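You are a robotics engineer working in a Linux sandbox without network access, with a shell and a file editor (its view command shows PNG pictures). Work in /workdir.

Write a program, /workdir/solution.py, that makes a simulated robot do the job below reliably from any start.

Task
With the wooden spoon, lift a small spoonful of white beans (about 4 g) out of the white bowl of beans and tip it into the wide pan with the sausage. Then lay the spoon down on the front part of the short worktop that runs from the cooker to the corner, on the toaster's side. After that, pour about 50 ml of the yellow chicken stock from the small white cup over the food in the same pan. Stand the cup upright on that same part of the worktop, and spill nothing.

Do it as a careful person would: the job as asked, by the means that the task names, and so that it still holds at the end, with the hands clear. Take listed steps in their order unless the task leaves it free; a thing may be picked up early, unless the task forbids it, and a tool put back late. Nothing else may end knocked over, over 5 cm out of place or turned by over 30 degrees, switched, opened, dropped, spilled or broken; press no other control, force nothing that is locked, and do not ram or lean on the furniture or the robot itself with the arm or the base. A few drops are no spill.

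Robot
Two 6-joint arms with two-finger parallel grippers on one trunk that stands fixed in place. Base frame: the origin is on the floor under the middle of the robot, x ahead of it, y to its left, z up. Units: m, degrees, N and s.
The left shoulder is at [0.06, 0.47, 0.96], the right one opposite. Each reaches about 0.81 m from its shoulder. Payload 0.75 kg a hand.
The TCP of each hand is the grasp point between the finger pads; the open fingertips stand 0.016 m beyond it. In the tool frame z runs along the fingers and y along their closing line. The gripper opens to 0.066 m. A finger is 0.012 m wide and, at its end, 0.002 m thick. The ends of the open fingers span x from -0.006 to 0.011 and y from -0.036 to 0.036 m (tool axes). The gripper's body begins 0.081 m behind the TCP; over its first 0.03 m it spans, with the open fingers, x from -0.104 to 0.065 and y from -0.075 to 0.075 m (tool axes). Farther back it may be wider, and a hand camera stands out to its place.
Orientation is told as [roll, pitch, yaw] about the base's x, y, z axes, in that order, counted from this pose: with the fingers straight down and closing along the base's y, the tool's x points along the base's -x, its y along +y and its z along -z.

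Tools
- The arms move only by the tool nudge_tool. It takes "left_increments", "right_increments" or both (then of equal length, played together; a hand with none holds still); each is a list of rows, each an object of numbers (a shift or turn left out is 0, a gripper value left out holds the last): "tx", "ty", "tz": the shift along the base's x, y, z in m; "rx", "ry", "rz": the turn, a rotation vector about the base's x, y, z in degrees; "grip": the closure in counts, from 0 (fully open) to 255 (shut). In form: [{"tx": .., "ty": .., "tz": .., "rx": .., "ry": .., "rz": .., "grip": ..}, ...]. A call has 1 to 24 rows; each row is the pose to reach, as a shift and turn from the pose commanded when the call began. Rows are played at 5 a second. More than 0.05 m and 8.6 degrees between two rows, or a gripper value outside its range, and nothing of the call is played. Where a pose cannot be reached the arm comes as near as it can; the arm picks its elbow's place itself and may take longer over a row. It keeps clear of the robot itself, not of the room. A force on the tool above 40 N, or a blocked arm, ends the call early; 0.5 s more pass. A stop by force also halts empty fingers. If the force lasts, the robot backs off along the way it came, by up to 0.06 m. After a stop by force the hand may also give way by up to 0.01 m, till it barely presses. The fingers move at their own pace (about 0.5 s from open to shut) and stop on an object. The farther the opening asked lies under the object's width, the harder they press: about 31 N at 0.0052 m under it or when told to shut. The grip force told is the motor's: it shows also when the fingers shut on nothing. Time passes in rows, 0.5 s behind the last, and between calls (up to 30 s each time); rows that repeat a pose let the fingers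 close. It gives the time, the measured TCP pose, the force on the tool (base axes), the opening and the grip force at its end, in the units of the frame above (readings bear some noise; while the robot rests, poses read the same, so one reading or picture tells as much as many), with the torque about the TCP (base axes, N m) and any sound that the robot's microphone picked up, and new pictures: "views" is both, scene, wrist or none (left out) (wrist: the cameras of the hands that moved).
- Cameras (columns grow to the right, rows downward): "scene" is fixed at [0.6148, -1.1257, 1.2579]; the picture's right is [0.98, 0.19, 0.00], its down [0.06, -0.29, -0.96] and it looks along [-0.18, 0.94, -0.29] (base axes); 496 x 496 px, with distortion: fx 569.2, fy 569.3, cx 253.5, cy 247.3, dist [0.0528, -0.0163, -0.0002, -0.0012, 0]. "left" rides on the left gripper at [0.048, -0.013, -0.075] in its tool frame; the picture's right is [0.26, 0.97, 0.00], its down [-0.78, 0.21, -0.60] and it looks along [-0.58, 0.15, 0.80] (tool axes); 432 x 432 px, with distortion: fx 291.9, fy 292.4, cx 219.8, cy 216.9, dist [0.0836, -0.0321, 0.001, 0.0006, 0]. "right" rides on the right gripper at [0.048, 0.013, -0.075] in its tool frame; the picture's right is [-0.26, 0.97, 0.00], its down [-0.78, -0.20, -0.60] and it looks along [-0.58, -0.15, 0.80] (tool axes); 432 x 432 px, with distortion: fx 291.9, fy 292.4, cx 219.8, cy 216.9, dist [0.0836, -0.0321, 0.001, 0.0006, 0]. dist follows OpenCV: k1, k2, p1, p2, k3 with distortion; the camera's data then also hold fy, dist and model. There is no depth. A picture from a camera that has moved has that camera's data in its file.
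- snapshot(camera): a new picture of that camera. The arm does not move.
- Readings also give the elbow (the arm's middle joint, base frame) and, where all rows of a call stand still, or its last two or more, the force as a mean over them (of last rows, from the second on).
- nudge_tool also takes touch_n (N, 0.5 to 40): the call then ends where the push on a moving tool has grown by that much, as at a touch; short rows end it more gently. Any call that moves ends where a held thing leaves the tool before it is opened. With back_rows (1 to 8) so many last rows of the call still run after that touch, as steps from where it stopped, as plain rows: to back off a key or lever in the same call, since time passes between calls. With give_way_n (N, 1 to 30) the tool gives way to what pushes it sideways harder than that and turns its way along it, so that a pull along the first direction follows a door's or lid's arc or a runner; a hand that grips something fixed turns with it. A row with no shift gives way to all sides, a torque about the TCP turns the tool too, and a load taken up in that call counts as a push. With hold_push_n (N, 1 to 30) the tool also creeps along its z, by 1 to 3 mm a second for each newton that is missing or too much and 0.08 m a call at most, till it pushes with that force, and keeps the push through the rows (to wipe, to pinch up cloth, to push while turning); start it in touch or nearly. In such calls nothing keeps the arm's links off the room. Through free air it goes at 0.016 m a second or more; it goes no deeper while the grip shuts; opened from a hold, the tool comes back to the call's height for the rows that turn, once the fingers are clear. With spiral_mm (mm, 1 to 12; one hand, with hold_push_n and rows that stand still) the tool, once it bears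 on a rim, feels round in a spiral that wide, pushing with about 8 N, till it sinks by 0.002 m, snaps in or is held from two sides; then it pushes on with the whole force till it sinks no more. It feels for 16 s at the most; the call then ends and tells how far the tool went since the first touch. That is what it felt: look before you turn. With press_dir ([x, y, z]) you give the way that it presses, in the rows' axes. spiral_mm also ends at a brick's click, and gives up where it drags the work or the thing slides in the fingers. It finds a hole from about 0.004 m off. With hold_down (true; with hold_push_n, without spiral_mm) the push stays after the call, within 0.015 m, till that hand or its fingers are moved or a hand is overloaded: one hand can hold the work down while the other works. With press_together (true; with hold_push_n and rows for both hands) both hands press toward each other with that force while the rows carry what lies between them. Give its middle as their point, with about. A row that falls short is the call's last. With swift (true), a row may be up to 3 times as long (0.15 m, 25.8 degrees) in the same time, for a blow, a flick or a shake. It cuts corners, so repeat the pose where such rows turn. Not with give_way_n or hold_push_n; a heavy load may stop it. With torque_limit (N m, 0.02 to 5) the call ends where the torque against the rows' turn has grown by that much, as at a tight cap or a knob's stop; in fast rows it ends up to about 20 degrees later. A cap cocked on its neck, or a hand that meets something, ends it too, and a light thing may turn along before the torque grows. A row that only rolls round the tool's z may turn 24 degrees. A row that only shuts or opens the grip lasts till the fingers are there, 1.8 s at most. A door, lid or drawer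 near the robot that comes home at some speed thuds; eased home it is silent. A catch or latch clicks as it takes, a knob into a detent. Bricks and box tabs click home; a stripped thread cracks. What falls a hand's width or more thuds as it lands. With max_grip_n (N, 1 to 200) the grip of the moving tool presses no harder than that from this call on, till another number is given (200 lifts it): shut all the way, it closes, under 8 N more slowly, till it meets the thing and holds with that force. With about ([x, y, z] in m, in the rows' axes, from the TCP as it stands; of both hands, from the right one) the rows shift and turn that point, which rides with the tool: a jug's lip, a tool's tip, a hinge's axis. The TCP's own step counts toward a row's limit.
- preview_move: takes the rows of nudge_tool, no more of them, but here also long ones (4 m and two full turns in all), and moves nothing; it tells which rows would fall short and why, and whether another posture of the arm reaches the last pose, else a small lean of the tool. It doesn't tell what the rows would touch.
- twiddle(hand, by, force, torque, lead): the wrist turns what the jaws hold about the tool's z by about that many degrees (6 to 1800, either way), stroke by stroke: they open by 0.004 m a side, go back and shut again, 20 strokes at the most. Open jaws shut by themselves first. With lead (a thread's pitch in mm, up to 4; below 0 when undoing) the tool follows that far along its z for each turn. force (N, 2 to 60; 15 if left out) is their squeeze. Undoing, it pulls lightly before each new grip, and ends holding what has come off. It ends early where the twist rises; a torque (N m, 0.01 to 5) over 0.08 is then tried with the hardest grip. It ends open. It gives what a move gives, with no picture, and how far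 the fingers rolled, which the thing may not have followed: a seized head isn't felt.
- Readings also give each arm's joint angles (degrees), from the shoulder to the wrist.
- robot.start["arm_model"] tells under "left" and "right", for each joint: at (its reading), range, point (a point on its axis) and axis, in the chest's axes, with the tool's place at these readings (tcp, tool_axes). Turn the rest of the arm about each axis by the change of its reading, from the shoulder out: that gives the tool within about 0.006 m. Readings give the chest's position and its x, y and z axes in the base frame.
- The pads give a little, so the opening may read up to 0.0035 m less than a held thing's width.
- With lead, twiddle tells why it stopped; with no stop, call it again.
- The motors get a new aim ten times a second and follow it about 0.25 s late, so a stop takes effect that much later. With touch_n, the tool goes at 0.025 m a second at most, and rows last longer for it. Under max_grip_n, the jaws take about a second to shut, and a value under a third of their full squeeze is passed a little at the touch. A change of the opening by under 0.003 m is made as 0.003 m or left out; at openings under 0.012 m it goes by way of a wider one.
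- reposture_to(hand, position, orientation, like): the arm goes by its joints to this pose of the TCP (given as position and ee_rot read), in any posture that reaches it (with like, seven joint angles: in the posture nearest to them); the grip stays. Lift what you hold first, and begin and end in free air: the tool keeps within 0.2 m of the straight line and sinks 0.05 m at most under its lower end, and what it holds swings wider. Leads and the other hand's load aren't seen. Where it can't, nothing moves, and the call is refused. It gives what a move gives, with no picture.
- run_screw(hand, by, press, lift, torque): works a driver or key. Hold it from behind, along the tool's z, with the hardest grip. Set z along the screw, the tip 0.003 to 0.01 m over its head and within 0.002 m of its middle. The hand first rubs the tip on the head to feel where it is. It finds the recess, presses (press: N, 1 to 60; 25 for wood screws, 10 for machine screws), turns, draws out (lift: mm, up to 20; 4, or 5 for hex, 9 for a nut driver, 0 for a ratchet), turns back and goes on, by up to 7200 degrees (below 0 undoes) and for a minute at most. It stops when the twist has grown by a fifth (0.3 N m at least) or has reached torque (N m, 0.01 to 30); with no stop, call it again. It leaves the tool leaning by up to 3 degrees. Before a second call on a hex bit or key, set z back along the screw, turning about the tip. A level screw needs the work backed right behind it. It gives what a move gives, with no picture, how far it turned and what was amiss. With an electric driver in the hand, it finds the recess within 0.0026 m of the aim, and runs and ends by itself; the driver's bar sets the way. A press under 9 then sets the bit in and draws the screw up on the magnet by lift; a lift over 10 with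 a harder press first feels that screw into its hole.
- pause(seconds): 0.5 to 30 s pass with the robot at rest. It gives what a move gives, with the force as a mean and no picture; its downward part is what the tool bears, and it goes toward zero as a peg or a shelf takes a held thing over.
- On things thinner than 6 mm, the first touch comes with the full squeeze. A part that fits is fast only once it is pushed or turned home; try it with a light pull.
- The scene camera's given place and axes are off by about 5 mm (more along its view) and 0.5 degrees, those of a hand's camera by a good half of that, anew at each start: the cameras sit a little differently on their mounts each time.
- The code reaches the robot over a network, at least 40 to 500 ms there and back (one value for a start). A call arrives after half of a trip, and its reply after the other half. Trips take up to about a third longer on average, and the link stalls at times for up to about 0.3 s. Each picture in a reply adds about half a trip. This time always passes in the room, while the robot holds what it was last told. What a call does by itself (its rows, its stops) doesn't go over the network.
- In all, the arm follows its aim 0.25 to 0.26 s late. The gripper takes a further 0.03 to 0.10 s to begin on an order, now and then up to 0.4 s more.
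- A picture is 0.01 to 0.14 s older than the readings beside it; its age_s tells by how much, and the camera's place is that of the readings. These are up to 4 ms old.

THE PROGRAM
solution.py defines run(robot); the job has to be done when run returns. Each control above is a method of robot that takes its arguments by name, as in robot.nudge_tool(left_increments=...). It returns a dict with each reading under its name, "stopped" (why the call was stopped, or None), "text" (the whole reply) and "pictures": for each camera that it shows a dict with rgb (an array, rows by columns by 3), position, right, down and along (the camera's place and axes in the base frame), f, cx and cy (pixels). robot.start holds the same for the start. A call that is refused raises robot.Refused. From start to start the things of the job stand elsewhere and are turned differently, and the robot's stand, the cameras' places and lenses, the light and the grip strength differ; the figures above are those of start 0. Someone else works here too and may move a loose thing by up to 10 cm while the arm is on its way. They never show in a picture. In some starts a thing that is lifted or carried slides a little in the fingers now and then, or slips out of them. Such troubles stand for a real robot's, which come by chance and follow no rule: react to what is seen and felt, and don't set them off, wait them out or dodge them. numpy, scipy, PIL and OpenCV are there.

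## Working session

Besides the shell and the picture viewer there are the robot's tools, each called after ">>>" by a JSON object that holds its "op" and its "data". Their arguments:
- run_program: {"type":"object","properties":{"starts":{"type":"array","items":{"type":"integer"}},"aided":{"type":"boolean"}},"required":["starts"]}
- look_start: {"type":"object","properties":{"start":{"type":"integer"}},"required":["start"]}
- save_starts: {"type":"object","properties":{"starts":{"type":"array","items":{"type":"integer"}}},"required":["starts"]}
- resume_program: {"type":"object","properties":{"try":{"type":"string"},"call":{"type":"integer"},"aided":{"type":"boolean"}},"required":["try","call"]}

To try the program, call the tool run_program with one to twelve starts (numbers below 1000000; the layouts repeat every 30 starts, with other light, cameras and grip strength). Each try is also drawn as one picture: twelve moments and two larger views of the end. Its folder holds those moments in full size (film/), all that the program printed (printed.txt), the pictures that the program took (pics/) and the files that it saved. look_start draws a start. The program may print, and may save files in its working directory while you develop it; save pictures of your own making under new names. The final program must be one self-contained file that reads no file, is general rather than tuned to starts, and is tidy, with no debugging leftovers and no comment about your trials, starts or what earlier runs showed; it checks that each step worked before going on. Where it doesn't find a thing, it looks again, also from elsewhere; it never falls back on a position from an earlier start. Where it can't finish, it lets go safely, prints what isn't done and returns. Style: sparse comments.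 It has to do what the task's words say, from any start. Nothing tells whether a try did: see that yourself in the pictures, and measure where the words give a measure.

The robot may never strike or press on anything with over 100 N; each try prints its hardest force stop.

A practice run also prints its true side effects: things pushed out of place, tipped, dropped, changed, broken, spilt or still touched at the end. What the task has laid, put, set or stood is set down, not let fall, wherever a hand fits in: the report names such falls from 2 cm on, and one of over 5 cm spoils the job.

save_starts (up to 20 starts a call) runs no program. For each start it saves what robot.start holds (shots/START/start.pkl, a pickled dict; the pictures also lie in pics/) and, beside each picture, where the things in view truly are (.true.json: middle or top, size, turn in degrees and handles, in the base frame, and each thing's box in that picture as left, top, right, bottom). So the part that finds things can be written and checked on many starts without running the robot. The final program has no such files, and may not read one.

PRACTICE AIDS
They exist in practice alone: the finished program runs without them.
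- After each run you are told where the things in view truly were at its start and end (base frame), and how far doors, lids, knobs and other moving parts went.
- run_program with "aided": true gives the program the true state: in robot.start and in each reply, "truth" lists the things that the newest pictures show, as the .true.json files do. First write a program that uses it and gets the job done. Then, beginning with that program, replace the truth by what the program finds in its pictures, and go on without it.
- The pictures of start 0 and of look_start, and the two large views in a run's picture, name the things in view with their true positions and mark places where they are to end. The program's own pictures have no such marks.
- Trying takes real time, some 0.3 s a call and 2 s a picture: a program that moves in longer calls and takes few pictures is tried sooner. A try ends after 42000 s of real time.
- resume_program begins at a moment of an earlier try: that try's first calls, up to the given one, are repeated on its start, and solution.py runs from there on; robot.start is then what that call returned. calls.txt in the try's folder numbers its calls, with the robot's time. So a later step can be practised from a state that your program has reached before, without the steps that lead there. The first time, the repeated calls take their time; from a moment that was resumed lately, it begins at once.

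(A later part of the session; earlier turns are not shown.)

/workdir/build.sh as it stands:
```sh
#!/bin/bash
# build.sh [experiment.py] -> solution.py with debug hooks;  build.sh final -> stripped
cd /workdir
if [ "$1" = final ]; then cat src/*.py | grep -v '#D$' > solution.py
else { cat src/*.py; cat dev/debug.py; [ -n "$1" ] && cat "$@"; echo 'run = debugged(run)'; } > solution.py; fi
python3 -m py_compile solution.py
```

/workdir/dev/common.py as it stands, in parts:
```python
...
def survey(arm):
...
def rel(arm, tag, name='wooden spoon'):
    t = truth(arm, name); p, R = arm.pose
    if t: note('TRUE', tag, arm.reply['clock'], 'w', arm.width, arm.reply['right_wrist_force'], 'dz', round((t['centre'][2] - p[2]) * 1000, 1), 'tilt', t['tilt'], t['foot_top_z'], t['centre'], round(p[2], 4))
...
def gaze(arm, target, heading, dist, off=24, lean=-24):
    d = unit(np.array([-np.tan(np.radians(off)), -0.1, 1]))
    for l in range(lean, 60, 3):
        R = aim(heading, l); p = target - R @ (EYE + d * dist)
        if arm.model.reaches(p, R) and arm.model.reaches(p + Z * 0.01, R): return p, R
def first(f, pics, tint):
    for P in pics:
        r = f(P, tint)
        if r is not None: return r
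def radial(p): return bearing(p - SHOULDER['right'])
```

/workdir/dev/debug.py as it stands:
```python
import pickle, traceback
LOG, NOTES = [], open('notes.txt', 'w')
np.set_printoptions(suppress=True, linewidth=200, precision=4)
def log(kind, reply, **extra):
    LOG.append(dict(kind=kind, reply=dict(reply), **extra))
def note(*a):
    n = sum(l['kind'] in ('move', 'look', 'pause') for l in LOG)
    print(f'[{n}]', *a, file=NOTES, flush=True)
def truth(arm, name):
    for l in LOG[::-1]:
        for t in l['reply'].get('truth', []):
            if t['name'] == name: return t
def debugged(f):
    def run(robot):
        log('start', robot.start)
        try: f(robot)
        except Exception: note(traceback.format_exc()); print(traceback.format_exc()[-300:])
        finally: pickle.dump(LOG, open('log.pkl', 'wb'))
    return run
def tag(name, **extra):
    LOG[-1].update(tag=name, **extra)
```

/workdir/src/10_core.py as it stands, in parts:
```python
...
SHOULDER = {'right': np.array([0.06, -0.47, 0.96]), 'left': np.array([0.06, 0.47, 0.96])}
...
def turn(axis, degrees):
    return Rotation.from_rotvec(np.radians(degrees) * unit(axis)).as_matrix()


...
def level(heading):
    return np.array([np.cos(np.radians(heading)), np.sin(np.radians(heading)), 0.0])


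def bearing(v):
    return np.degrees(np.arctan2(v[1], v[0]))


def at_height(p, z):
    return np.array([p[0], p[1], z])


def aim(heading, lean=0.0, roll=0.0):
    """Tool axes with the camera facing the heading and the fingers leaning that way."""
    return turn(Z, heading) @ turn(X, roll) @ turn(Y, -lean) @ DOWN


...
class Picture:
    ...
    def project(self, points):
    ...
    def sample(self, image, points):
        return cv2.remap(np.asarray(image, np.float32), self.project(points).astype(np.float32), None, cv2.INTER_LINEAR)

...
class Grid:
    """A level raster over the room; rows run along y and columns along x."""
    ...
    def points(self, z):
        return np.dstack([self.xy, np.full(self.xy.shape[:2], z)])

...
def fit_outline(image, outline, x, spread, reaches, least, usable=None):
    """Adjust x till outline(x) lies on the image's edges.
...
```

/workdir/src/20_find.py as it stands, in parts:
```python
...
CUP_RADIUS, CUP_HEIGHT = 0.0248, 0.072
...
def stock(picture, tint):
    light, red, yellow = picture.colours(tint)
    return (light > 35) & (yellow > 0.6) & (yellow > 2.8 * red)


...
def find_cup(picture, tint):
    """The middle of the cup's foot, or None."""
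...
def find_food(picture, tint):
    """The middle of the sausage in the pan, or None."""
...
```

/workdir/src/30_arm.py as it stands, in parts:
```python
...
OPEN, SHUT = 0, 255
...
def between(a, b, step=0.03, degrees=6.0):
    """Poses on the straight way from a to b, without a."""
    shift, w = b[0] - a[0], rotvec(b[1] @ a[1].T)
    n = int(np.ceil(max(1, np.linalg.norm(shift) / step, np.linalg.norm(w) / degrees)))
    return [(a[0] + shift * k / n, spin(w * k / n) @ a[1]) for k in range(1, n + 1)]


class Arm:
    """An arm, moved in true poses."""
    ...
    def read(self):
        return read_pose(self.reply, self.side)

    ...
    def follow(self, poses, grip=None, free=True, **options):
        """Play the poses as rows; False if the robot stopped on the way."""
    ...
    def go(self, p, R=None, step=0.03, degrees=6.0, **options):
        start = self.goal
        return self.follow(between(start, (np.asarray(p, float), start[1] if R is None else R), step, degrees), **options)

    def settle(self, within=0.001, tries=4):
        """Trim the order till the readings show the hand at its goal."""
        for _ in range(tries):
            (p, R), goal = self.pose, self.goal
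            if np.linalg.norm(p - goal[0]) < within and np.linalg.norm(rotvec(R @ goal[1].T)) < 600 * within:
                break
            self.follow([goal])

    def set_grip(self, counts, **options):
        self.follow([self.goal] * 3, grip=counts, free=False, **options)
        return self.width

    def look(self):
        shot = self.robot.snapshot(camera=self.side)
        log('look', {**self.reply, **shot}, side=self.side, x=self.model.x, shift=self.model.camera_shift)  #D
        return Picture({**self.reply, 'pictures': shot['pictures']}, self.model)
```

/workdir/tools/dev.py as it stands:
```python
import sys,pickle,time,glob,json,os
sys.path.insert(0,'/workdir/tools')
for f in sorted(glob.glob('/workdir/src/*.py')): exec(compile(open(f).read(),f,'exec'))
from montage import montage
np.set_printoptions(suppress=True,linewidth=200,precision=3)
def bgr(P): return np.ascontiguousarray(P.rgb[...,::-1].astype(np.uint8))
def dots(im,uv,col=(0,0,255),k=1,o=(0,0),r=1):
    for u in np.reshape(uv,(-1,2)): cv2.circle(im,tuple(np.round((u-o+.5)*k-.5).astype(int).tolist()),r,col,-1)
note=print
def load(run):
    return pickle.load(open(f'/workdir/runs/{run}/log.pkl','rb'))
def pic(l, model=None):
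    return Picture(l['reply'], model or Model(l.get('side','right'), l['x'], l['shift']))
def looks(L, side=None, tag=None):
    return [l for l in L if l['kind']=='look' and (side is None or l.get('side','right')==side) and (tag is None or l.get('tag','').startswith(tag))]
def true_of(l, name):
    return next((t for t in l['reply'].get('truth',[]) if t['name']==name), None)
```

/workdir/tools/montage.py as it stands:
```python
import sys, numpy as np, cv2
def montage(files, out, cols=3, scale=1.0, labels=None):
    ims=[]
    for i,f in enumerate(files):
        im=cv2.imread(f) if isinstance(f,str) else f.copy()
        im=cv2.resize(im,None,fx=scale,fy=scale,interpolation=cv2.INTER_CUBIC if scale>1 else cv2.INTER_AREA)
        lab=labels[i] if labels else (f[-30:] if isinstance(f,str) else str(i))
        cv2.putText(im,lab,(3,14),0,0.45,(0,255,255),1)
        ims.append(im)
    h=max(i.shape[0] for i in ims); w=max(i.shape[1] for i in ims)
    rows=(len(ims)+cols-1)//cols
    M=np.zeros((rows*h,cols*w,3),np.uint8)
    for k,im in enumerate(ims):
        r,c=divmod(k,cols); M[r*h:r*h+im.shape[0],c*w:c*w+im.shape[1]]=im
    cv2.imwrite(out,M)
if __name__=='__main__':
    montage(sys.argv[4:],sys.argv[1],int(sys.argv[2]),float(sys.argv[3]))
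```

View /workdir/view/a.png

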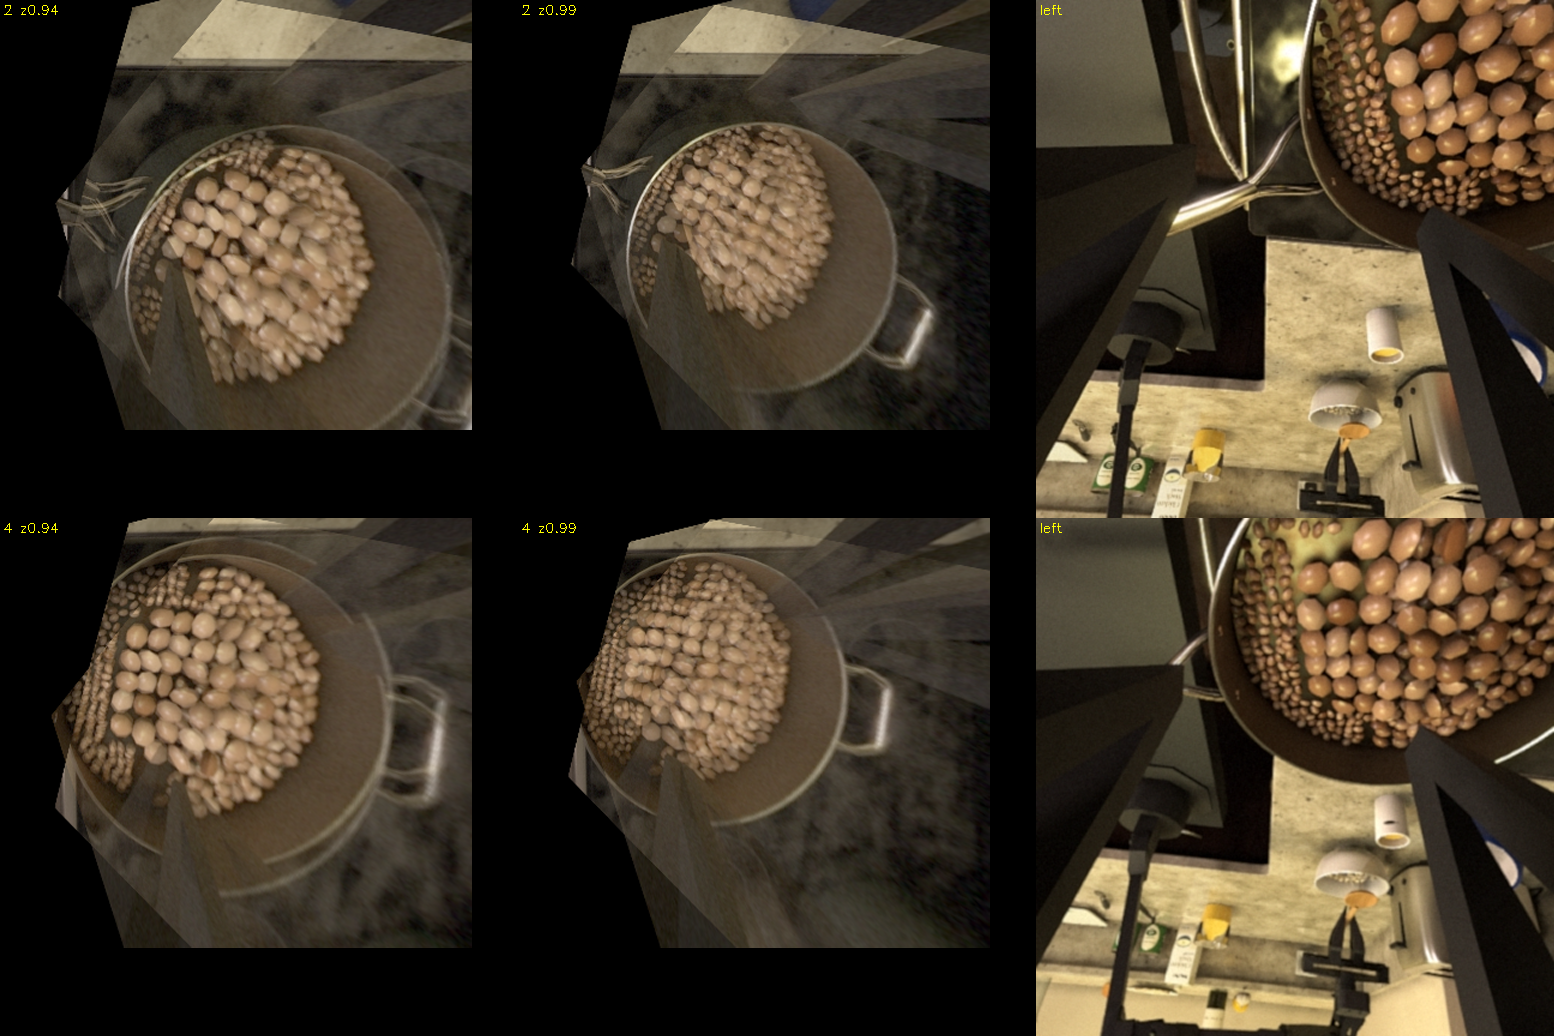

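```bash
cd /workdir
cat > src/24_cup.py <<'E'


# ---------------------------------------------------------------- the cup

BORE, DEPTH = 0.0217, 0.067


def headroom(picture, tint, foot):
    """How far the stock stands under the rim of the standing cup, or None."""
    rim = foot + Z * (CUP_HEIGHT - 0.0005)
    yellow = picture.sample(stock(picture, tint), disc := rim + Grid(-0.02, 0.02, -0.02, 0.02, 0.0007).points(0))
    inside, sight = np.linalg.norm(disc - rim, axis=2) < 0.02, disc - picture.eye
    depths = np.arange(0.004, DEPTH, 0.001)
    wet = [np.linalg.norm((disc - rim - sight * d / sight[..., 2:])[..., :2], axis=2) < BORE for d in depths]
    depth = depths[np.argmin([np.abs(w - yellow)[inside].sum() for w in wet])]
    away = (rim - picture.eye) * [1, 1, 0] / (picture.eye[2] - rim[2])
    reach = np.arccos(np.clip(np.linalg.norm(away) * depth / (2 * BORE), 0, 0.97)) * np.linspace(-0.8, 0.8, 30)

    def outline(v):
        t = np.radians(bearing(away)) + np.r_[reach, reach + np.pi]
        middles = at_height(v, rim[2]) - np.outer(np.repeat([v[2], 0], 30), Z)
        return [picture.project(middles + BORE * np.c_[np.cos(t - d), np.sin(t - d), 0 * t]) for d in (0, 0.01)]

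    blue = cv2.GaussianBlur(picture.rgb[..., 2], (0, 0), 0.6)
    v, good = fit_outline(blue, outline, [*rim[:2], depth], np.array([0.002, 0.002, 0.005]), (4, 3), 4.0)
    note('headroom', depth, v, good.mean())  #D
    return v[2] if good.mean() > 0.6 else None


def headroom_after(tilt):
    """How far under the rim the stock stands again after the cup was tilted so far."""
    u = np.linspace(-1, 1, 201)
    return np.average(np.minimum(BORE * (1 - u) * np.tan(np.radians(tilt)), DEPTH), weights=np.sqrt(1 - u * u))


def millilitres(drop):
    return 1e6 * np.pi * BORE ** 2 * drop
E
cat > view/t9.py <<'E'
exec(open('/workdir/tools/dev.py').read())
np.set_printoptions(precision=4)
for s in (2,3,7,4):
    L=load(f'010_start{s}'); tint=pic(L[0]|{'x':np.zeros(11),'shift':np.zeros(3)}).tint()
    for l in looks(L,'right','cup'):
        P=pic(l); c=find_cup(P,tint); 
        if c is not None: print(s,end=' '); headroom(P,tint,c)
for t in range(20,86,5): print(t,round(headroom_after(t)*1000,1),end='; ')
E
python3 view/t9.py
cat > dev/e7.py <<'E'
def path(arm, keys, step, degrees, **o):
    poses, last = [], arm.goal
    for k in keys: poses += between(last, k, step, degrees); last = k
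    return arm.follow(poses, **o)
def level_of(arm, tint, cup):
    out = []
    for h, l in ((30, -24), (0, -5)):
        arm.go(*gaze(arm, cup + Z * 0.05, radial(cup) + h, 0.19, lean=l), 0.04, 8); P = arm.look(); tag('cup')
        c = find_cup(P, tint); note('cup', c); cup = cup if c is None else c
        out.append(headroom(P, tint, cup))
    return cup, out
def run(robot):
    arm = Arm(robot, 'right'); left = Arm(robot, 'left')
    pics, tint = survey(arm)
    cup = first(find_cup, pics, tint)
    arm.go([0.33, -0.08, 1.16], aim(45, 18), 0.04, 8); pan = find_food(arm.look(), tint); tag('pan'); note('pan', pan)
    left.go([0.36, 0.26, 1.17], aim(-50, 20), 0.04, 8); left.look(); tag('pan')
    cup, h0 = level_of(arm, tint, cup)
    for final in (60, 68, 74):
        R = aim(0, 45)
        pad = lambda: cup + Z * (CUP_HEIGHT - 0.028) - R[:, 0] * PAD
        arm.go(pad() + Z * 0.09 - X * 0.02, R, 0.04, 8)
        for _ in range(4):
            arm.go(pad() + Z * 0.055 - X * 0.02, R); c = find_cup(arm.look(), tint); tag('hover'); note('cup', c)
            if c is None: break
            d = np.linalg.norm(c - cup); cup = c
            if d < 0.003 and _: break
        arm.go(pad() + Z * 0.01, R); arm.go(pad(), R); arm.settle(); arm.look(); tag('straddle'); rel(arm, 'open', 'small white cup')
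        arm.set_grip(SHUT); rel(arm, 'grip', 'small white cup'); arm.look(); tag('held')
        p, Rt = arm.pose
        off, Rc = Rt.T @ (cup + Z * CUP_HEIGHT - p), Rt.T
        def at(rim, C): Rt = C @ Rc.T; return rim - Rt @ off, Rt
        arm.go(pad() + Z * 0.02, step=0.01); arm.go(pad() + Z * 0.12, step=0.02); rel(arm, 'up', 'small white cup'); arm.look(); tag('held')
        a = radial(pan); spot = pan - level(a) * max(0.0, np.linalg.norm((pan - SHOULDER['right'])[:2]) - 0.645)
        pdir = level(a - 90); H = turn(Z, a - 40)
        def tilted(t, z=1.05):
            T = turn(np.cross(Z, pdir), t)
            return at(at_height(spot, z) - T @ pdir * CUP_RADIUS, T @ H)
        up = arm.goal
        path(arm, [tilted(0, 1.085)], 0.02, 4); rel(arm, 'pan', 'small white cup'); arm.look(); tag('held'); left.look(); tag('pour')
        path(arm, [tilted(20)], 0.02, 4)
        for t in (final - 20, final - 8, final):
            path(arm, [tilted(t, 1.05 - 0.03 * (t - 20) / 50)], 0.02, 2); rel(arm, f'tilt {t}', 'small white cup'); left.look(); tag('pour')
        arm.look(); tag('held'); robot.pause(seconds=2); left.look(); tag('pour')
        path(arm, [tilted(20), tilted(0, 1.085), up, (pad() + Z * 0.02, R)], 0.025, 6); rel(arm, 'back', 'small white cup'); arm.look(); tag('held')
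        arm.go(pad(), R, 0.005, free=False); rel(arm, 'down', 'small white cup'); arm.set_grip(OPEN); rel(arm, 'free', 'small white cup')
        arm.go(pad() + Z * 0.09 - X * 0.02, R)
        cup, h1 = level_of(arm, tint, cup)
        note('RESULT', final, h0, h1, headroom_after(final))
E
./build.sh dev/common.py dev/e7.py
```

```text
2 headroom 0.015 [ 0.4869 -0.2743  0.0136] 0.7833333333333333
2 headroom 0.012 [ 0.4867 -0.274   0.0112] 0.95
2 headroom 0.011 [ 0.4873 -0.2747  0.0119] 0.85
3 headroom 0.018000000000000002 [ 0.5264 -0.2838  0.0154] 0.95
3 headroom 0.014 [ 0.526  -0.2838  0.0153] 0.8666666666666667
3 headroom 0.014 [ 0.5269 -0.2835  0.0153] 0.85
7 headroom 0.02 [ 0.4982 -0.2899  0.02  ] 0.7666666666666667
7 headroom 0.017 [ 0.4979 -0.2903  0.018 ] 0.8333333333333334
7 headroom 0.017 [ 0.4988 -0.2902  0.0185] 0.8333333333333334
4 headroom 0.019 [ 0.5024 -0.2935  0.0173] 0.85
4 headroom 0.014 [ 0.5022 -0.2934  0.0146] 0.8666666666666667
4 headroom 0.013000000000000001 [ 0.5037 -0.2935  0.0152] 0.85
20 7.9; 25 10.1; 30 12.5; 35 15.2; 40 18.2; 45 21.7; 50 25.9; 55 31.0; 60 37.4; 65 44.1; 70 50.4; 75 56.0; 80 60.9; 85 64.8; 
```

>>> {"op": "run_program", "data": {"starts": [4,2], "aided": true}}

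```text
start 4: the program ran to its end; ended at 187 s after 124 calls; force stops 0; side effects: spilled 7 ml or g; something was spilt; picture: runs/011_start4/film.png
truly, at the start (base frame, m): wooden spoon middle [0.352, -0.402, 0.92], turned 93.0 degrees; bean bowl middle [0.478, -0.49, 0.95], turned -90.0 degrees; saute pan middle [0.316, -0.006, 0.967], turned -171.0 degrees; short worktop top [0.47, -0.44, 0.914], turned -90.0 degrees; small white cup middle [0.499, -0.281, 0.95], turned -155.0 degrees; phone middle [0.375, 0.645, 0.918], turned -72.0 degrees; saucepan middle [0.626, 0.47, 0.992], turned 142.0 degrees; toaster cancel button middle [0.595, -0.518, 0.952], slid to -0.0 (shut 0.0, open 0.002)
truly, at the end (base frame, m): wooden spoon middle [0.352, -0.402, 0.92], turned 93.0 degrees; bean bowl middle [0.478, -0.49, 0.95], turned -90.0 degrees; saute pan middle [0.316, -0.006, 0.967], turned -171.0 degrees; short worktop top [0.47, -0.44, 0.914], turned -90.0 degrees; small white cup middle [0.502, -0.289, 0.95], turned -156.0 degrees; salt pig middle [0.651, -0.299, 0.973], turned -108.0 degrees; cube salt shaker middle [0.676, -0.383, 0.933], turned -86.0 degrees; cube pepper shaker middle [0.68, -0.422, 0.933], turned -81.0 degrees; toaster cancel button middle [0.595, -0.518, 0.952], slid to -0.0 (shut 0.0, open 0.002); gadget drawer middle [0.521, -0.418, 0.786], slid to 0.0 (shut 0.0, open 0.38); toaster browning dial middle [0.583, -0.577, 0.952], turned to 100.0 degrees (shut 0.0, open 250.0); oil bottle middle [0.805, -0.262, 1.021], turned -90.0 degrees; oil bottle stopper middle [0.805, -0.262, 1.14], turned -90.0 degrees; toaster lever middle [0.696, -0.562, 1.04], slid to -0.0 (shut 0.0, open 0.076); toaster middle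 [0.727, -0.567, 1.009], turned -98.0 degrees; microwave time dial middle [0.54, 0.15, 1.487], turned to 0.0 degrees (shut 0.0, open 240.0)
truly, parts that move: toaster cancel button slides from 0 (shut) to 2 (open) mm: -0 at the start, -0 to -0 on the way, -0 at the end; toaster browning dial turns from 0 (shut) to 250 (open) degrees: 100 at the start, 100 to 100 on the way, 100 at the end; gadget drawer slides from 0 (shut) to 380 (open) mm: 0 at the start, 0 to 0 on the way, 0 at the end; toaster lever slides from 0 (shut) to 76 (open) mm: -0 at the start, -0 to -0 on the way, -0 at the end; front right ring knob turns from 0 (shut) to 165 (open) degrees: 0 at the start, 0 to 0 on the way, 0 at the end; rear right ring knob turns from 0 (shut) to 165 (open) degrees: 0 at the start, 0 to 0 on the way, 0 at the end; microwave time dial turns from 0 (shut) to 240 (open) degrees: 0 at the start, 0 to 0 on the way, 0 at the end

start 2: the program ran to its end; ended at 198 s after 131 calls; force stops 4, the hardest at 40 N; side effects: small cup tipped; spilled 65 ml or g; something was spilt; picture: runs/011_start2/film.png
truly, at the start (base frame, m): wooden spoon middle [0.352, -0.352, 0.92], turned 93.0 degrees; bean bowl middle [0.478, -0.553, 0.95], turned -88.0 degrees; saute pan middle [0.405, 0.054, 0.967], turned -154.0 degrees; short worktop top [0.47, -0.39, 0.914], turned -90.0 degrees; small white cup middle [0.493, -0.28, 0.95], turned -60.0 degrees; phone middle [0.375, 0.695, 0.918], turned -72.0 degrees; toaster cancel button middle [0.595, -0.468, 0.952], slid to -0.0 (shut 0.0, open 0.002); saucepan middle [0.626, 0.52, 0.992], turned 142.0 degrees; salt pig middle [0.651, -0.249, 0.973], turned -108.0 degrees; toaster browning dial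 middle [0.583, -0.527, 0.952], turned to 100.0 degrees (shut 0.0, open 250.0)
truly, at the end (base frame, m): wooden spoon middle [0.352, -0.352, 0.92], turned 93.0 degrees; bean bowl middle [0.478, -0.553, 0.95], turned -88.0 degrees; saute pan middle [0.405, 0.054, 0.967], turned -154.0 degrees; short worktop top [0.47, -0.39, 0.914], turned -90.0 degrees; small white cup middle [0.571, -0.207, 0.939], turned -90.0 degrees; salt pig middle [0.651, -0.249, 0.973], turned -108.0 degrees; cube salt shaker middle [0.676, -0.333, 0.933], turned -86.0 degrees; toaster cancel button middle [0.595, -0.468, 0.952], slid to -0.0 (shut 0.0, open 0.002); cube pepper shaker middle [0.68, -0.372, 0.933], turned -81.0 degrees; toaster browning dial middle [0.583, -0.527, 0.952], turned to 100.0 degrees (shut 0.0, open 250.0); gadget drawer middle [0.521, -0.368, 0.786], slid to 0.0 (shut 0.0, open 0.38); toaster lever middle [0.696, -0.512, 1.04], slid to -0.0 (shut 0.0, open 0.076); oil bottle middle [0.805, -0.212, 1.021], turned -90.0 degrees; oil bottle stopper middle [0.805, -0.212, 1.14], turned -90.0 degrees; toaster middle [0.727, -0.517, 1.009], turned -98.0 degrees; pepper mill middle [0.875, -0.295, 0.995], turned -90.0 degrees
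truly, parts that move: toaster cancel button slides from 0 (shut) to 2 (open) mm: -0 at the start, -0 to -0 on the way, -0 at the end; toaster browning dial turns from 0 (shut) to 250 (open) degrees: 100 at the start, 100 to 100 on the way, 100 at the end; gadget drawer slides from 0 (shut) to 380 (open) mm: 0 at the start, 0 to 0 on the way, 0 at the end; toaster lever slides from 0 (shut) to 76 (open) mm: -0 at the start, -0 to -0 on the way, -0 at the end; rear right ring knob turns from 0 (shut) to 165 (open) degrees: 0 at the start, 0 to 0 on the way, 0 at the end; front right ring knob turns from 0 (shut) to 165 (open) degrees: 0 at the start, 0 to 0 on the way, 0 at the end; oven dial turns from 0 (shut) to 260 (open) degrees: 0 at the start, 0 to 0 on the way, 0 at the end
```

```bash
cd /workdir && cat > tools/n.sh <<'E'
#!/bin/bash
# n.sh RUN [pattern] : compact notes
grep -v '   err' /workdir/runs/$1/notes.txt | grep -E "${2:-.}" | sed -E 's/np.float(64|32)\(([^)]*)\)/\2/g; s/([0-9]\.[0-9]{4})[0-9]+/\1/g' | cut -c1-${3:-120}
E
chmod +x tools/n.sh; tools/n.sh 011_start4 'TRUE|RESULT|stopp' 88 | head -36; echo; tools/n.sh 011_start2 'TRUE|RESULT|stopp|\] cup' 130 | head -32
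```

```text
[26] TRUE open 36.4 w 0.0661 [1.7, 3.0, 7.1] dz -10.3 tilt 0 [0.914, 0.986] [0.499, -0.2
[27] TRUE grip 38.3 w 0.0473 [0.7, 1.1, 3.7] dz -9.9 tilt 0 [0.914, 0.986] [0.499, -0.28
[30] TRUE up 42.0 w 0.0473 [0.5, 0.3, -11.2] dz -9.8 tilt 0 [1.032, 1.104] [0.498, -0.28
[32] TRUE pan 46.7 w 0.0473 [-10.3, -24.1, -9.9] dz -11.7 tilt 1 [1.01, 1.083] [0.388, 0
[36] TRUE tilt 40 52.4 w 0.0473 [10.9, 17.5, 1.5] dz -7.7 tilt 40 [0.977, 1.071] [0.381,
[38] TRUE tilt 52 55.0 w 0.0473 [16.8, 19.1, 5.6] dz -5.5 tilt 52 [0.981, 1.073] [0.38, 
[40] TRUE tilt 60 57.5 w 0.0473 [4.1, 6.6, 0.4] dz -3.6 tilt 60 [0.987, 1.076] [0.377, 0
[45] TRUE back 69.1 w 0.0473 [2.1, 2.4, 5.2] dz -10.0 tilt 1 [0.943, 1.017] [0.499, -0.2
[47] TRUE down 71.5 w 0.0473 [2.5, 0.8, 5.1] dz -9.9 tilt 1 [0.916, 0.989] [0.499, -0.28
[48] TRUE free 73.1 w 0.0661 [3.4, 1.5, 6.6] dz -12.2 tilt 0 [0.914, 0.986] [0.5, -0.284
[53] RESULT 60 [0.0150, 0.0161] [0.0391, 0.0364] 0.0373
[60] TRUE open 87.8 w 0.0661 [2.5, -0.1, 6.4] dz -10.3 tilt 0 [0.914, 0.986] [0.5, -0.28
[61] TRUE grip 89.7 w 0.0473 [4.1, 0.4, 5.6] dz -10.0 tilt 0 [0.914, 0.986] [0.5, -0.285
[64] TRUE up 93.5 w 0.0473 [0.4, -0.9, -12.1] dz -10.4 tilt 0 [1.032, 1.104] [0.498, -0.
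[66] TRUE pan 98.2 w 0.0473 [-10.7, -24.3, -9.8] dz -12.3 tilt 0 [1.01, 1.083] [0.39, 0.
[70] TRUE tilt 48 104.9 w 0.0473 [17.3, 21.8, 4.8] dz -7.2 tilt 47 [0.978, 1.071] [0.379
[72] TRUE tilt 60 107.4 w 0.0473 [9.0, 10.8, 5.1] dz -4.5 tilt 60 [0.987, 1.076] [0.378,
[74] TRUE tilt 68 109.8 w 0.0473 [1.1, 2.9, 4.5] dz -2.6 tilt 68 [0.994, 1.077] [0.38, 0
[79] TRUE back 121.9 w 0.0473 [2.0, -0.4, 6.0] dz -10.6 tilt 1 [0.94, 1.013] [0.502, -0.
[81] TRUE down 124.0 w 0.0473 [1.9, 2.2, 5.7] dz -9.7 tilt 0 [0.914, 0.987] [0.5, -0.287
[82] TRUE free 125.6 w 0.0661 [-0.3, 0.3, 4.6] dz -10.5 tilt 0 [0.914, 0.986] [0.5, -0.2
[87] RESULT 68 [0.0150, 0.0161] [0.0512, 0.0461] 0.0479
[94] TRUE open 140.6 w 0.0661 [2.2, 1.4, 5.8] dz -11.1 tilt 0 [0.914, 0.986] [0.5, -0.28
[95] TRUE grip 142.4 w 0.0473 [7.4, 5.8, 8.4] dz -10.9 tilt 0 [0.914, 0.986] [0.5, -0.28
[98] TRUE up 146.4 w 0.0473 [-0.2, 0.4, -11.3] dz -11.2 tilt 0 [1.031, 1.103] [0.499, -0
[100] TRUE pan 151.1 w 0.0473 [-10.1, -23.3, -10.3] dz -12.5 tilt 0 [1.01, 1.082] [0.392
[104] TRUE tilt 54 158.2 w 0.0473 [11.2, 14.9, 1.1] dz -6.6 tilt 54 [0.982, 1.074] [0.38
[106] TRUE tilt 66 160.9 w 0.0473 [-2.1, -0.2, 1.6] dz -3.9 tilt 66 [0.991, 1.075] [0.37
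[108] TRUE tilt 74 163.2 w 0.0473 [2.2, 2.9, 4.6] dz -2.6 tilt 74 [0.997, 1.075] [0.382,
[113] TRUE back 175.4 w 0.0473 [1.1, 3.0, 6.1] dz -10.8 tilt 0 [0.938, 1.01] [0.5, -0.28
[115] TRUE down 177.5 w 0.0473 [1.8, 2.4, 7.0] dz -11.2 tilt 1 [0.914, 0.987] [0.502, -0
[116] TRUE free 179.1 w 0.0661 [0.6, -0.1, 5.9] dz -10.8 tilt 0 [0.914, 0.986] [0.502, -
[121] RESULT 74 [0.0150, 0.0161] [0.0593, 0.0533] 0.0549

[18] cup [ 0.4874 -0.2742  0.914 ]
[20] cup [ 0.4873 -0.2745  0.914 ]
[23] cup None
[30] TRUE open 41.0 w 0.0661 [-8.3, -5.7, -2.0] dz -7.4 tilt 0 [0.914, 0.986] [0.493, -0.28, 0.95] 0.9574
[31] TRUE grip 43.0 w 0.0479 [-5.5, -5.4, -0.1] dz -7.7 tilt 1 [0.915, 0.988] [0.494, -0.28, 0.951] 0.9587
[34] TRUE up 46.6 w 0.0479 [0.0, 0.2, -10.9] dz -7.5 tilt 1 [1.038, 1.111] [0.495, -0.277, 1.074] 1.0815
[36] TRUE pan 51.3 w 0.0473 [-13.1, -30.1, -10.8] dz -7.9 tilt 1 [1.009, 1.081] [0.434, 0.055, 1.045] 1.0529
[39] stopped: stopped in row 5 (right hand): the force on the tool passed its limit at 40 N (the readings are from after the stop)
[40] stopped: stopped in row 8 (right hand): the force on the tool passed its limit at 40 N (the readings are from after the stop)
[40] TRUE tilt 40 56.5 w 0.0473 [5.4, 7.9, 1.6] dz -7.2 tilt 23 [0.958, 1.047] [0.431, 0.063, 1.002] 1.0092
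[42] stopped: stopped in row 9 (right hand): the force on the tool passed its limit at 40 N (the readings are from after the stop)
[42] TRUE tilt 52 59.5 w 0.0473 [-1.8, -3.4, -1.3] dz -6.0 tilt 35 [0.952, 1.045] [0.428, 0.064, 0.998] 1.004
[44] stopped: stopped in row 7 (right hand): the force on the tool passed its limit at 40 N (the readings are from after the stop)
[44] TRUE tilt 60 62.1 w 0.0473 [1.5, 2.5, 0.3] dz -5.2 tilt 44 [0.946, 1.037] [0.429, 0.065, 0.991] 0.9962
[49] TRUE back 73.7 w 0.0473 [0.6, 3.0, 5.8] dz -7.3 tilt 0 [0.945, 1.018] [0.49, -0.279, 0.982] 0.9893
[51] TRUE down 76.0 w 0.0473 [2.7, 2.2, 4.2] dz -7.7 tilt 1 [0.918, 0.99] [0.492, -0.28, 0.954] 0.9617
[52] TRUE free 78.5 w 0.0661 [-1.9, -2.4, -1.2] dz -10.6 tilt 0 [0.914, 0.986] [0.492, -0.28, 0.95] 0.9606
[55] cup [ 0.4859 -0.2742  0.914 ]
[57] cup [ 0.4859 -0.2745  0.914 ]
[57] RESULT 60 [0.0128, 0.0096] [0.0240, 0.0212] 0.0373
[60] cup None
[67] TRUE open 96.5 w 0.0661 [-9.1, -6.9, -1.6] dz -9.6 tilt 0 [0.914, 0.986] [0.492, -0.28, 0.95] 0.9596
[68] TRUE grip 99.0 w 0.0473 [-8.2, -6.3, 0.6] dz -9.9 tilt 0 [0.914, 0.986] [0.491, -0.279, 0.95] 0.9599
[71] TRUE up 102.8 w 0.0473 [2.2, 0.4, -11.4] dz -10.0 tilt 0 [1.035, 1.107] [0.496, -0.279, 1.071] 1.081
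[73] stopped: stopped in row 7 (right hand): the held thing left the tool; the commanded pose is now the measured one []
[73] TRUE pan 105.9 w 0.0 [-0.3, -1.2, -1.2] dz -137.8 tilt 89 [0.904, 0.973] [0.571, -0.207, 0.939] 1.0768
[77] TRUE tilt 48 113.8 w 0.0 [20.5, 27.1, 8.1] dz -87.9 tilt 89 [0.904, 0.973] [0.571, -0.207, 0.939] 1.0269
[79] TRUE tilt 60 116.4 w 0.0 [7.1, 9.3, -1.6] dz -92.7 tilt 89 [0.904, 0.973] [0.571, -0.207, 0.939] 1.0317
[81] TRUE tilt 68 118.8 w 0.0 [9.2, 10.7, 1.7] dz -94.6 tilt 89 [0.904, 0.973] [0.571, -0.207, 0.939] 1.0336
[86] TRUE back 131.0 w 0.0 [1.2, 1.4, 5.9] dz -50.9 tilt 89 [0.904, 0.973] [0.571, -0.207, 0.939] 0.9899
[88] TRUE down 133.2 w 0.0 [2.3, 2.4, 6.8] dz -23.0 tilt 89 [0.904, 0.973] [0.571, -0.207, 0.939] 0.962
[89] TRUE free 135.9 w 0.0661 [-2.2, -1.6, -2.1] dz -21.9 tilt 89 [0.904, 0.973] [0.571, -0.207, 0.939] 0.9609
```

```bash
cd /workdir && cat > view/t6.py <<'E'
exec(open('/workdir/tools/dev.py').read())
L=load('011_start4'); ls=looks(L)
k0=[i for i,l in enumerate(ls) if l.get('tag')=='hover'][0]
sel=[ls[7]]+ls[k0+1:k0+12]
montage([bgr(pic(l)) for l in sel],'view/a.png',4,0.9,[l['side']+' '+l.get('tag','') for l in sel])
E
python3 view/t6.py
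```

```text
(no output)
```

View /workdir/view/a.png

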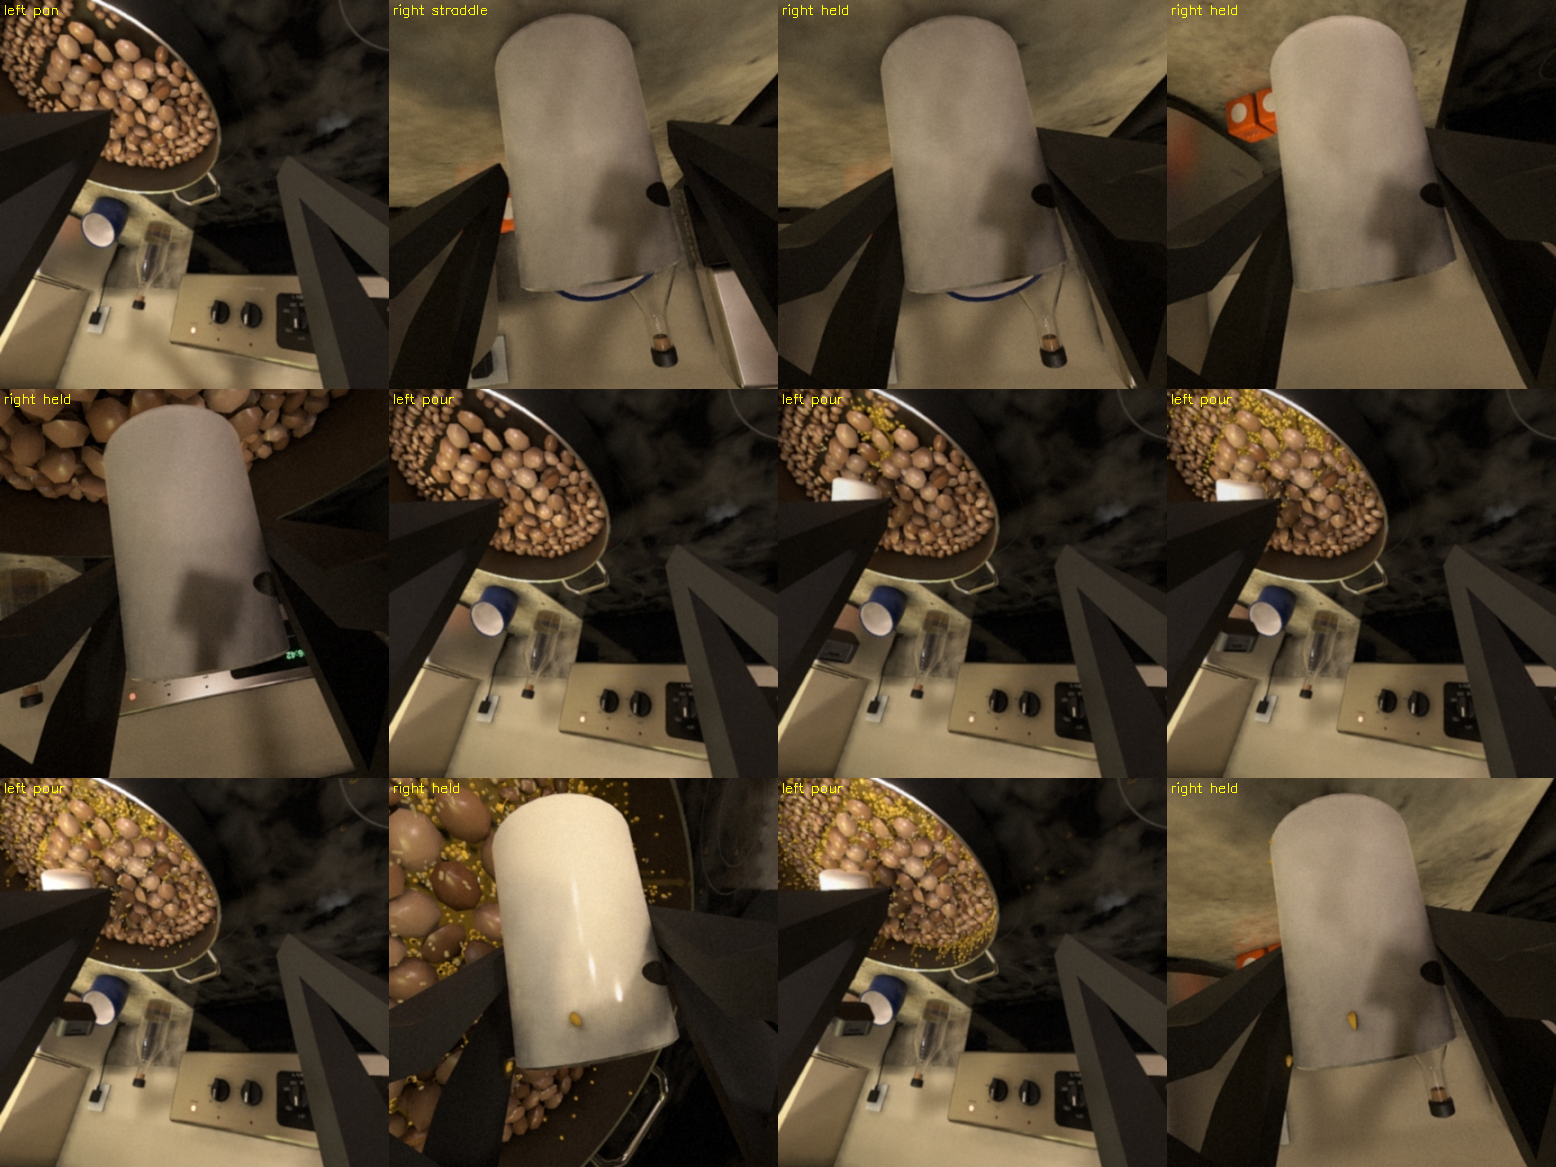

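```bash
cd /workdir
sed -n '1,3p;70,76p' runs/011_start2/calls.txt | cut -c1-250; cat > view/t6.py <<'E'
exec(open('/workdir/tools/dev.py').read())
L=load('011_start2'); ls=looks(L,'right')
sel=[l for l in ls if l.get('tag') in('hover','straddle','held')][:11]
montage([bgr(pic(l)) for l in sel],'view/a.png',6,0.62,[str(l['reply']['clock'])+' '+l.get('tag','') for l in sel])
for l in L[70:75]: print(l['kind'], l['reply']['text'][:420].replace('\n',' | '))
E
python3 view/t6.py
```

```text
1 1.3 s nudge_tool
2 1.6 s snapshot
3 4.0 s nudge_tool
70 99.3 s snapshot
71 100.9 s nudge_tool
72 102.8 s nudge_tool
73 103.1 s snapshot
74 105.9 s nudge_tool
75 106.3 s snapshot
76 106.8 s snapshot
move clock: 100.9 | left_position: [0.3603, 0.2594, 1.165] | left_ee_rot: [-0.4, -19.3, -49.5] | left_wrist_force: [-0.2, 0.4, -2.1] | left_torque: [-0.07, 0.0, 0.01] | left_width: 0.0661 | left_finger_force: 0.1 | left_joint angles: [31.7, -8.0, 0.0, 80.9, 6.2, 88.8, -17.1] | left_elbow: [0.0748, 0.4611, 1.2649] | right_position: [0.4934, -0.2675, 0.9847] | right_ee_rot: [0.1, -46.1, 1.0] | right_wrist_force: [0.5, 0.1, -10.5] | right_torque: [
move clock: 102.8 | left_position: [0.3603, 0.2594, 1.165] | left_ee_rot: [-0.4, -19.3, -49.5] | left_wrist_force: [-0.5, 0.9, -0.6] | left_torque: [-0.09, 0.03, -0.05] | left_width: 0.0661 | left_finger_force: 0.0 | left_joint angles: [31.7, -8.0, 0.0, 80.9, 6.2, 88.8, -17.1] | left_elbow: [0.0748, 0.4611, 1.2649] | right_position: [0.4955, -0.2736, 1.0839] | right_ee_rot: [-0.8, -46.6, 0.3] | right_wrist_force: [2.2, 0.4, -11.4] | right_torque
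look taken
move clock: 105.9 | left_position: [0.3603, 0.2594, 1.165] | left_ee_rot: [-0.4, -19.3, -49.5] | left_wrist_force: [-0.8, 0.9, -1.6] | left_torque: [-0.06, 0.0, -0.01] | left_width: 0.0661 | left_finger_force: 0.1 | left_joint angles: [31.7, -8.0, 0.0, 80.9, 6.2, 88.8, -17.1] | left_elbow: [0.0748, 0.4611, 1.2649] | right_position: [0.4709, -0.1465, 1.0799] | right_ee_rot: [-0.2, -47.8, 5.6] | right_wrist_force: [-0.3, -1.2, -1.2] | right_torque
look taken
```

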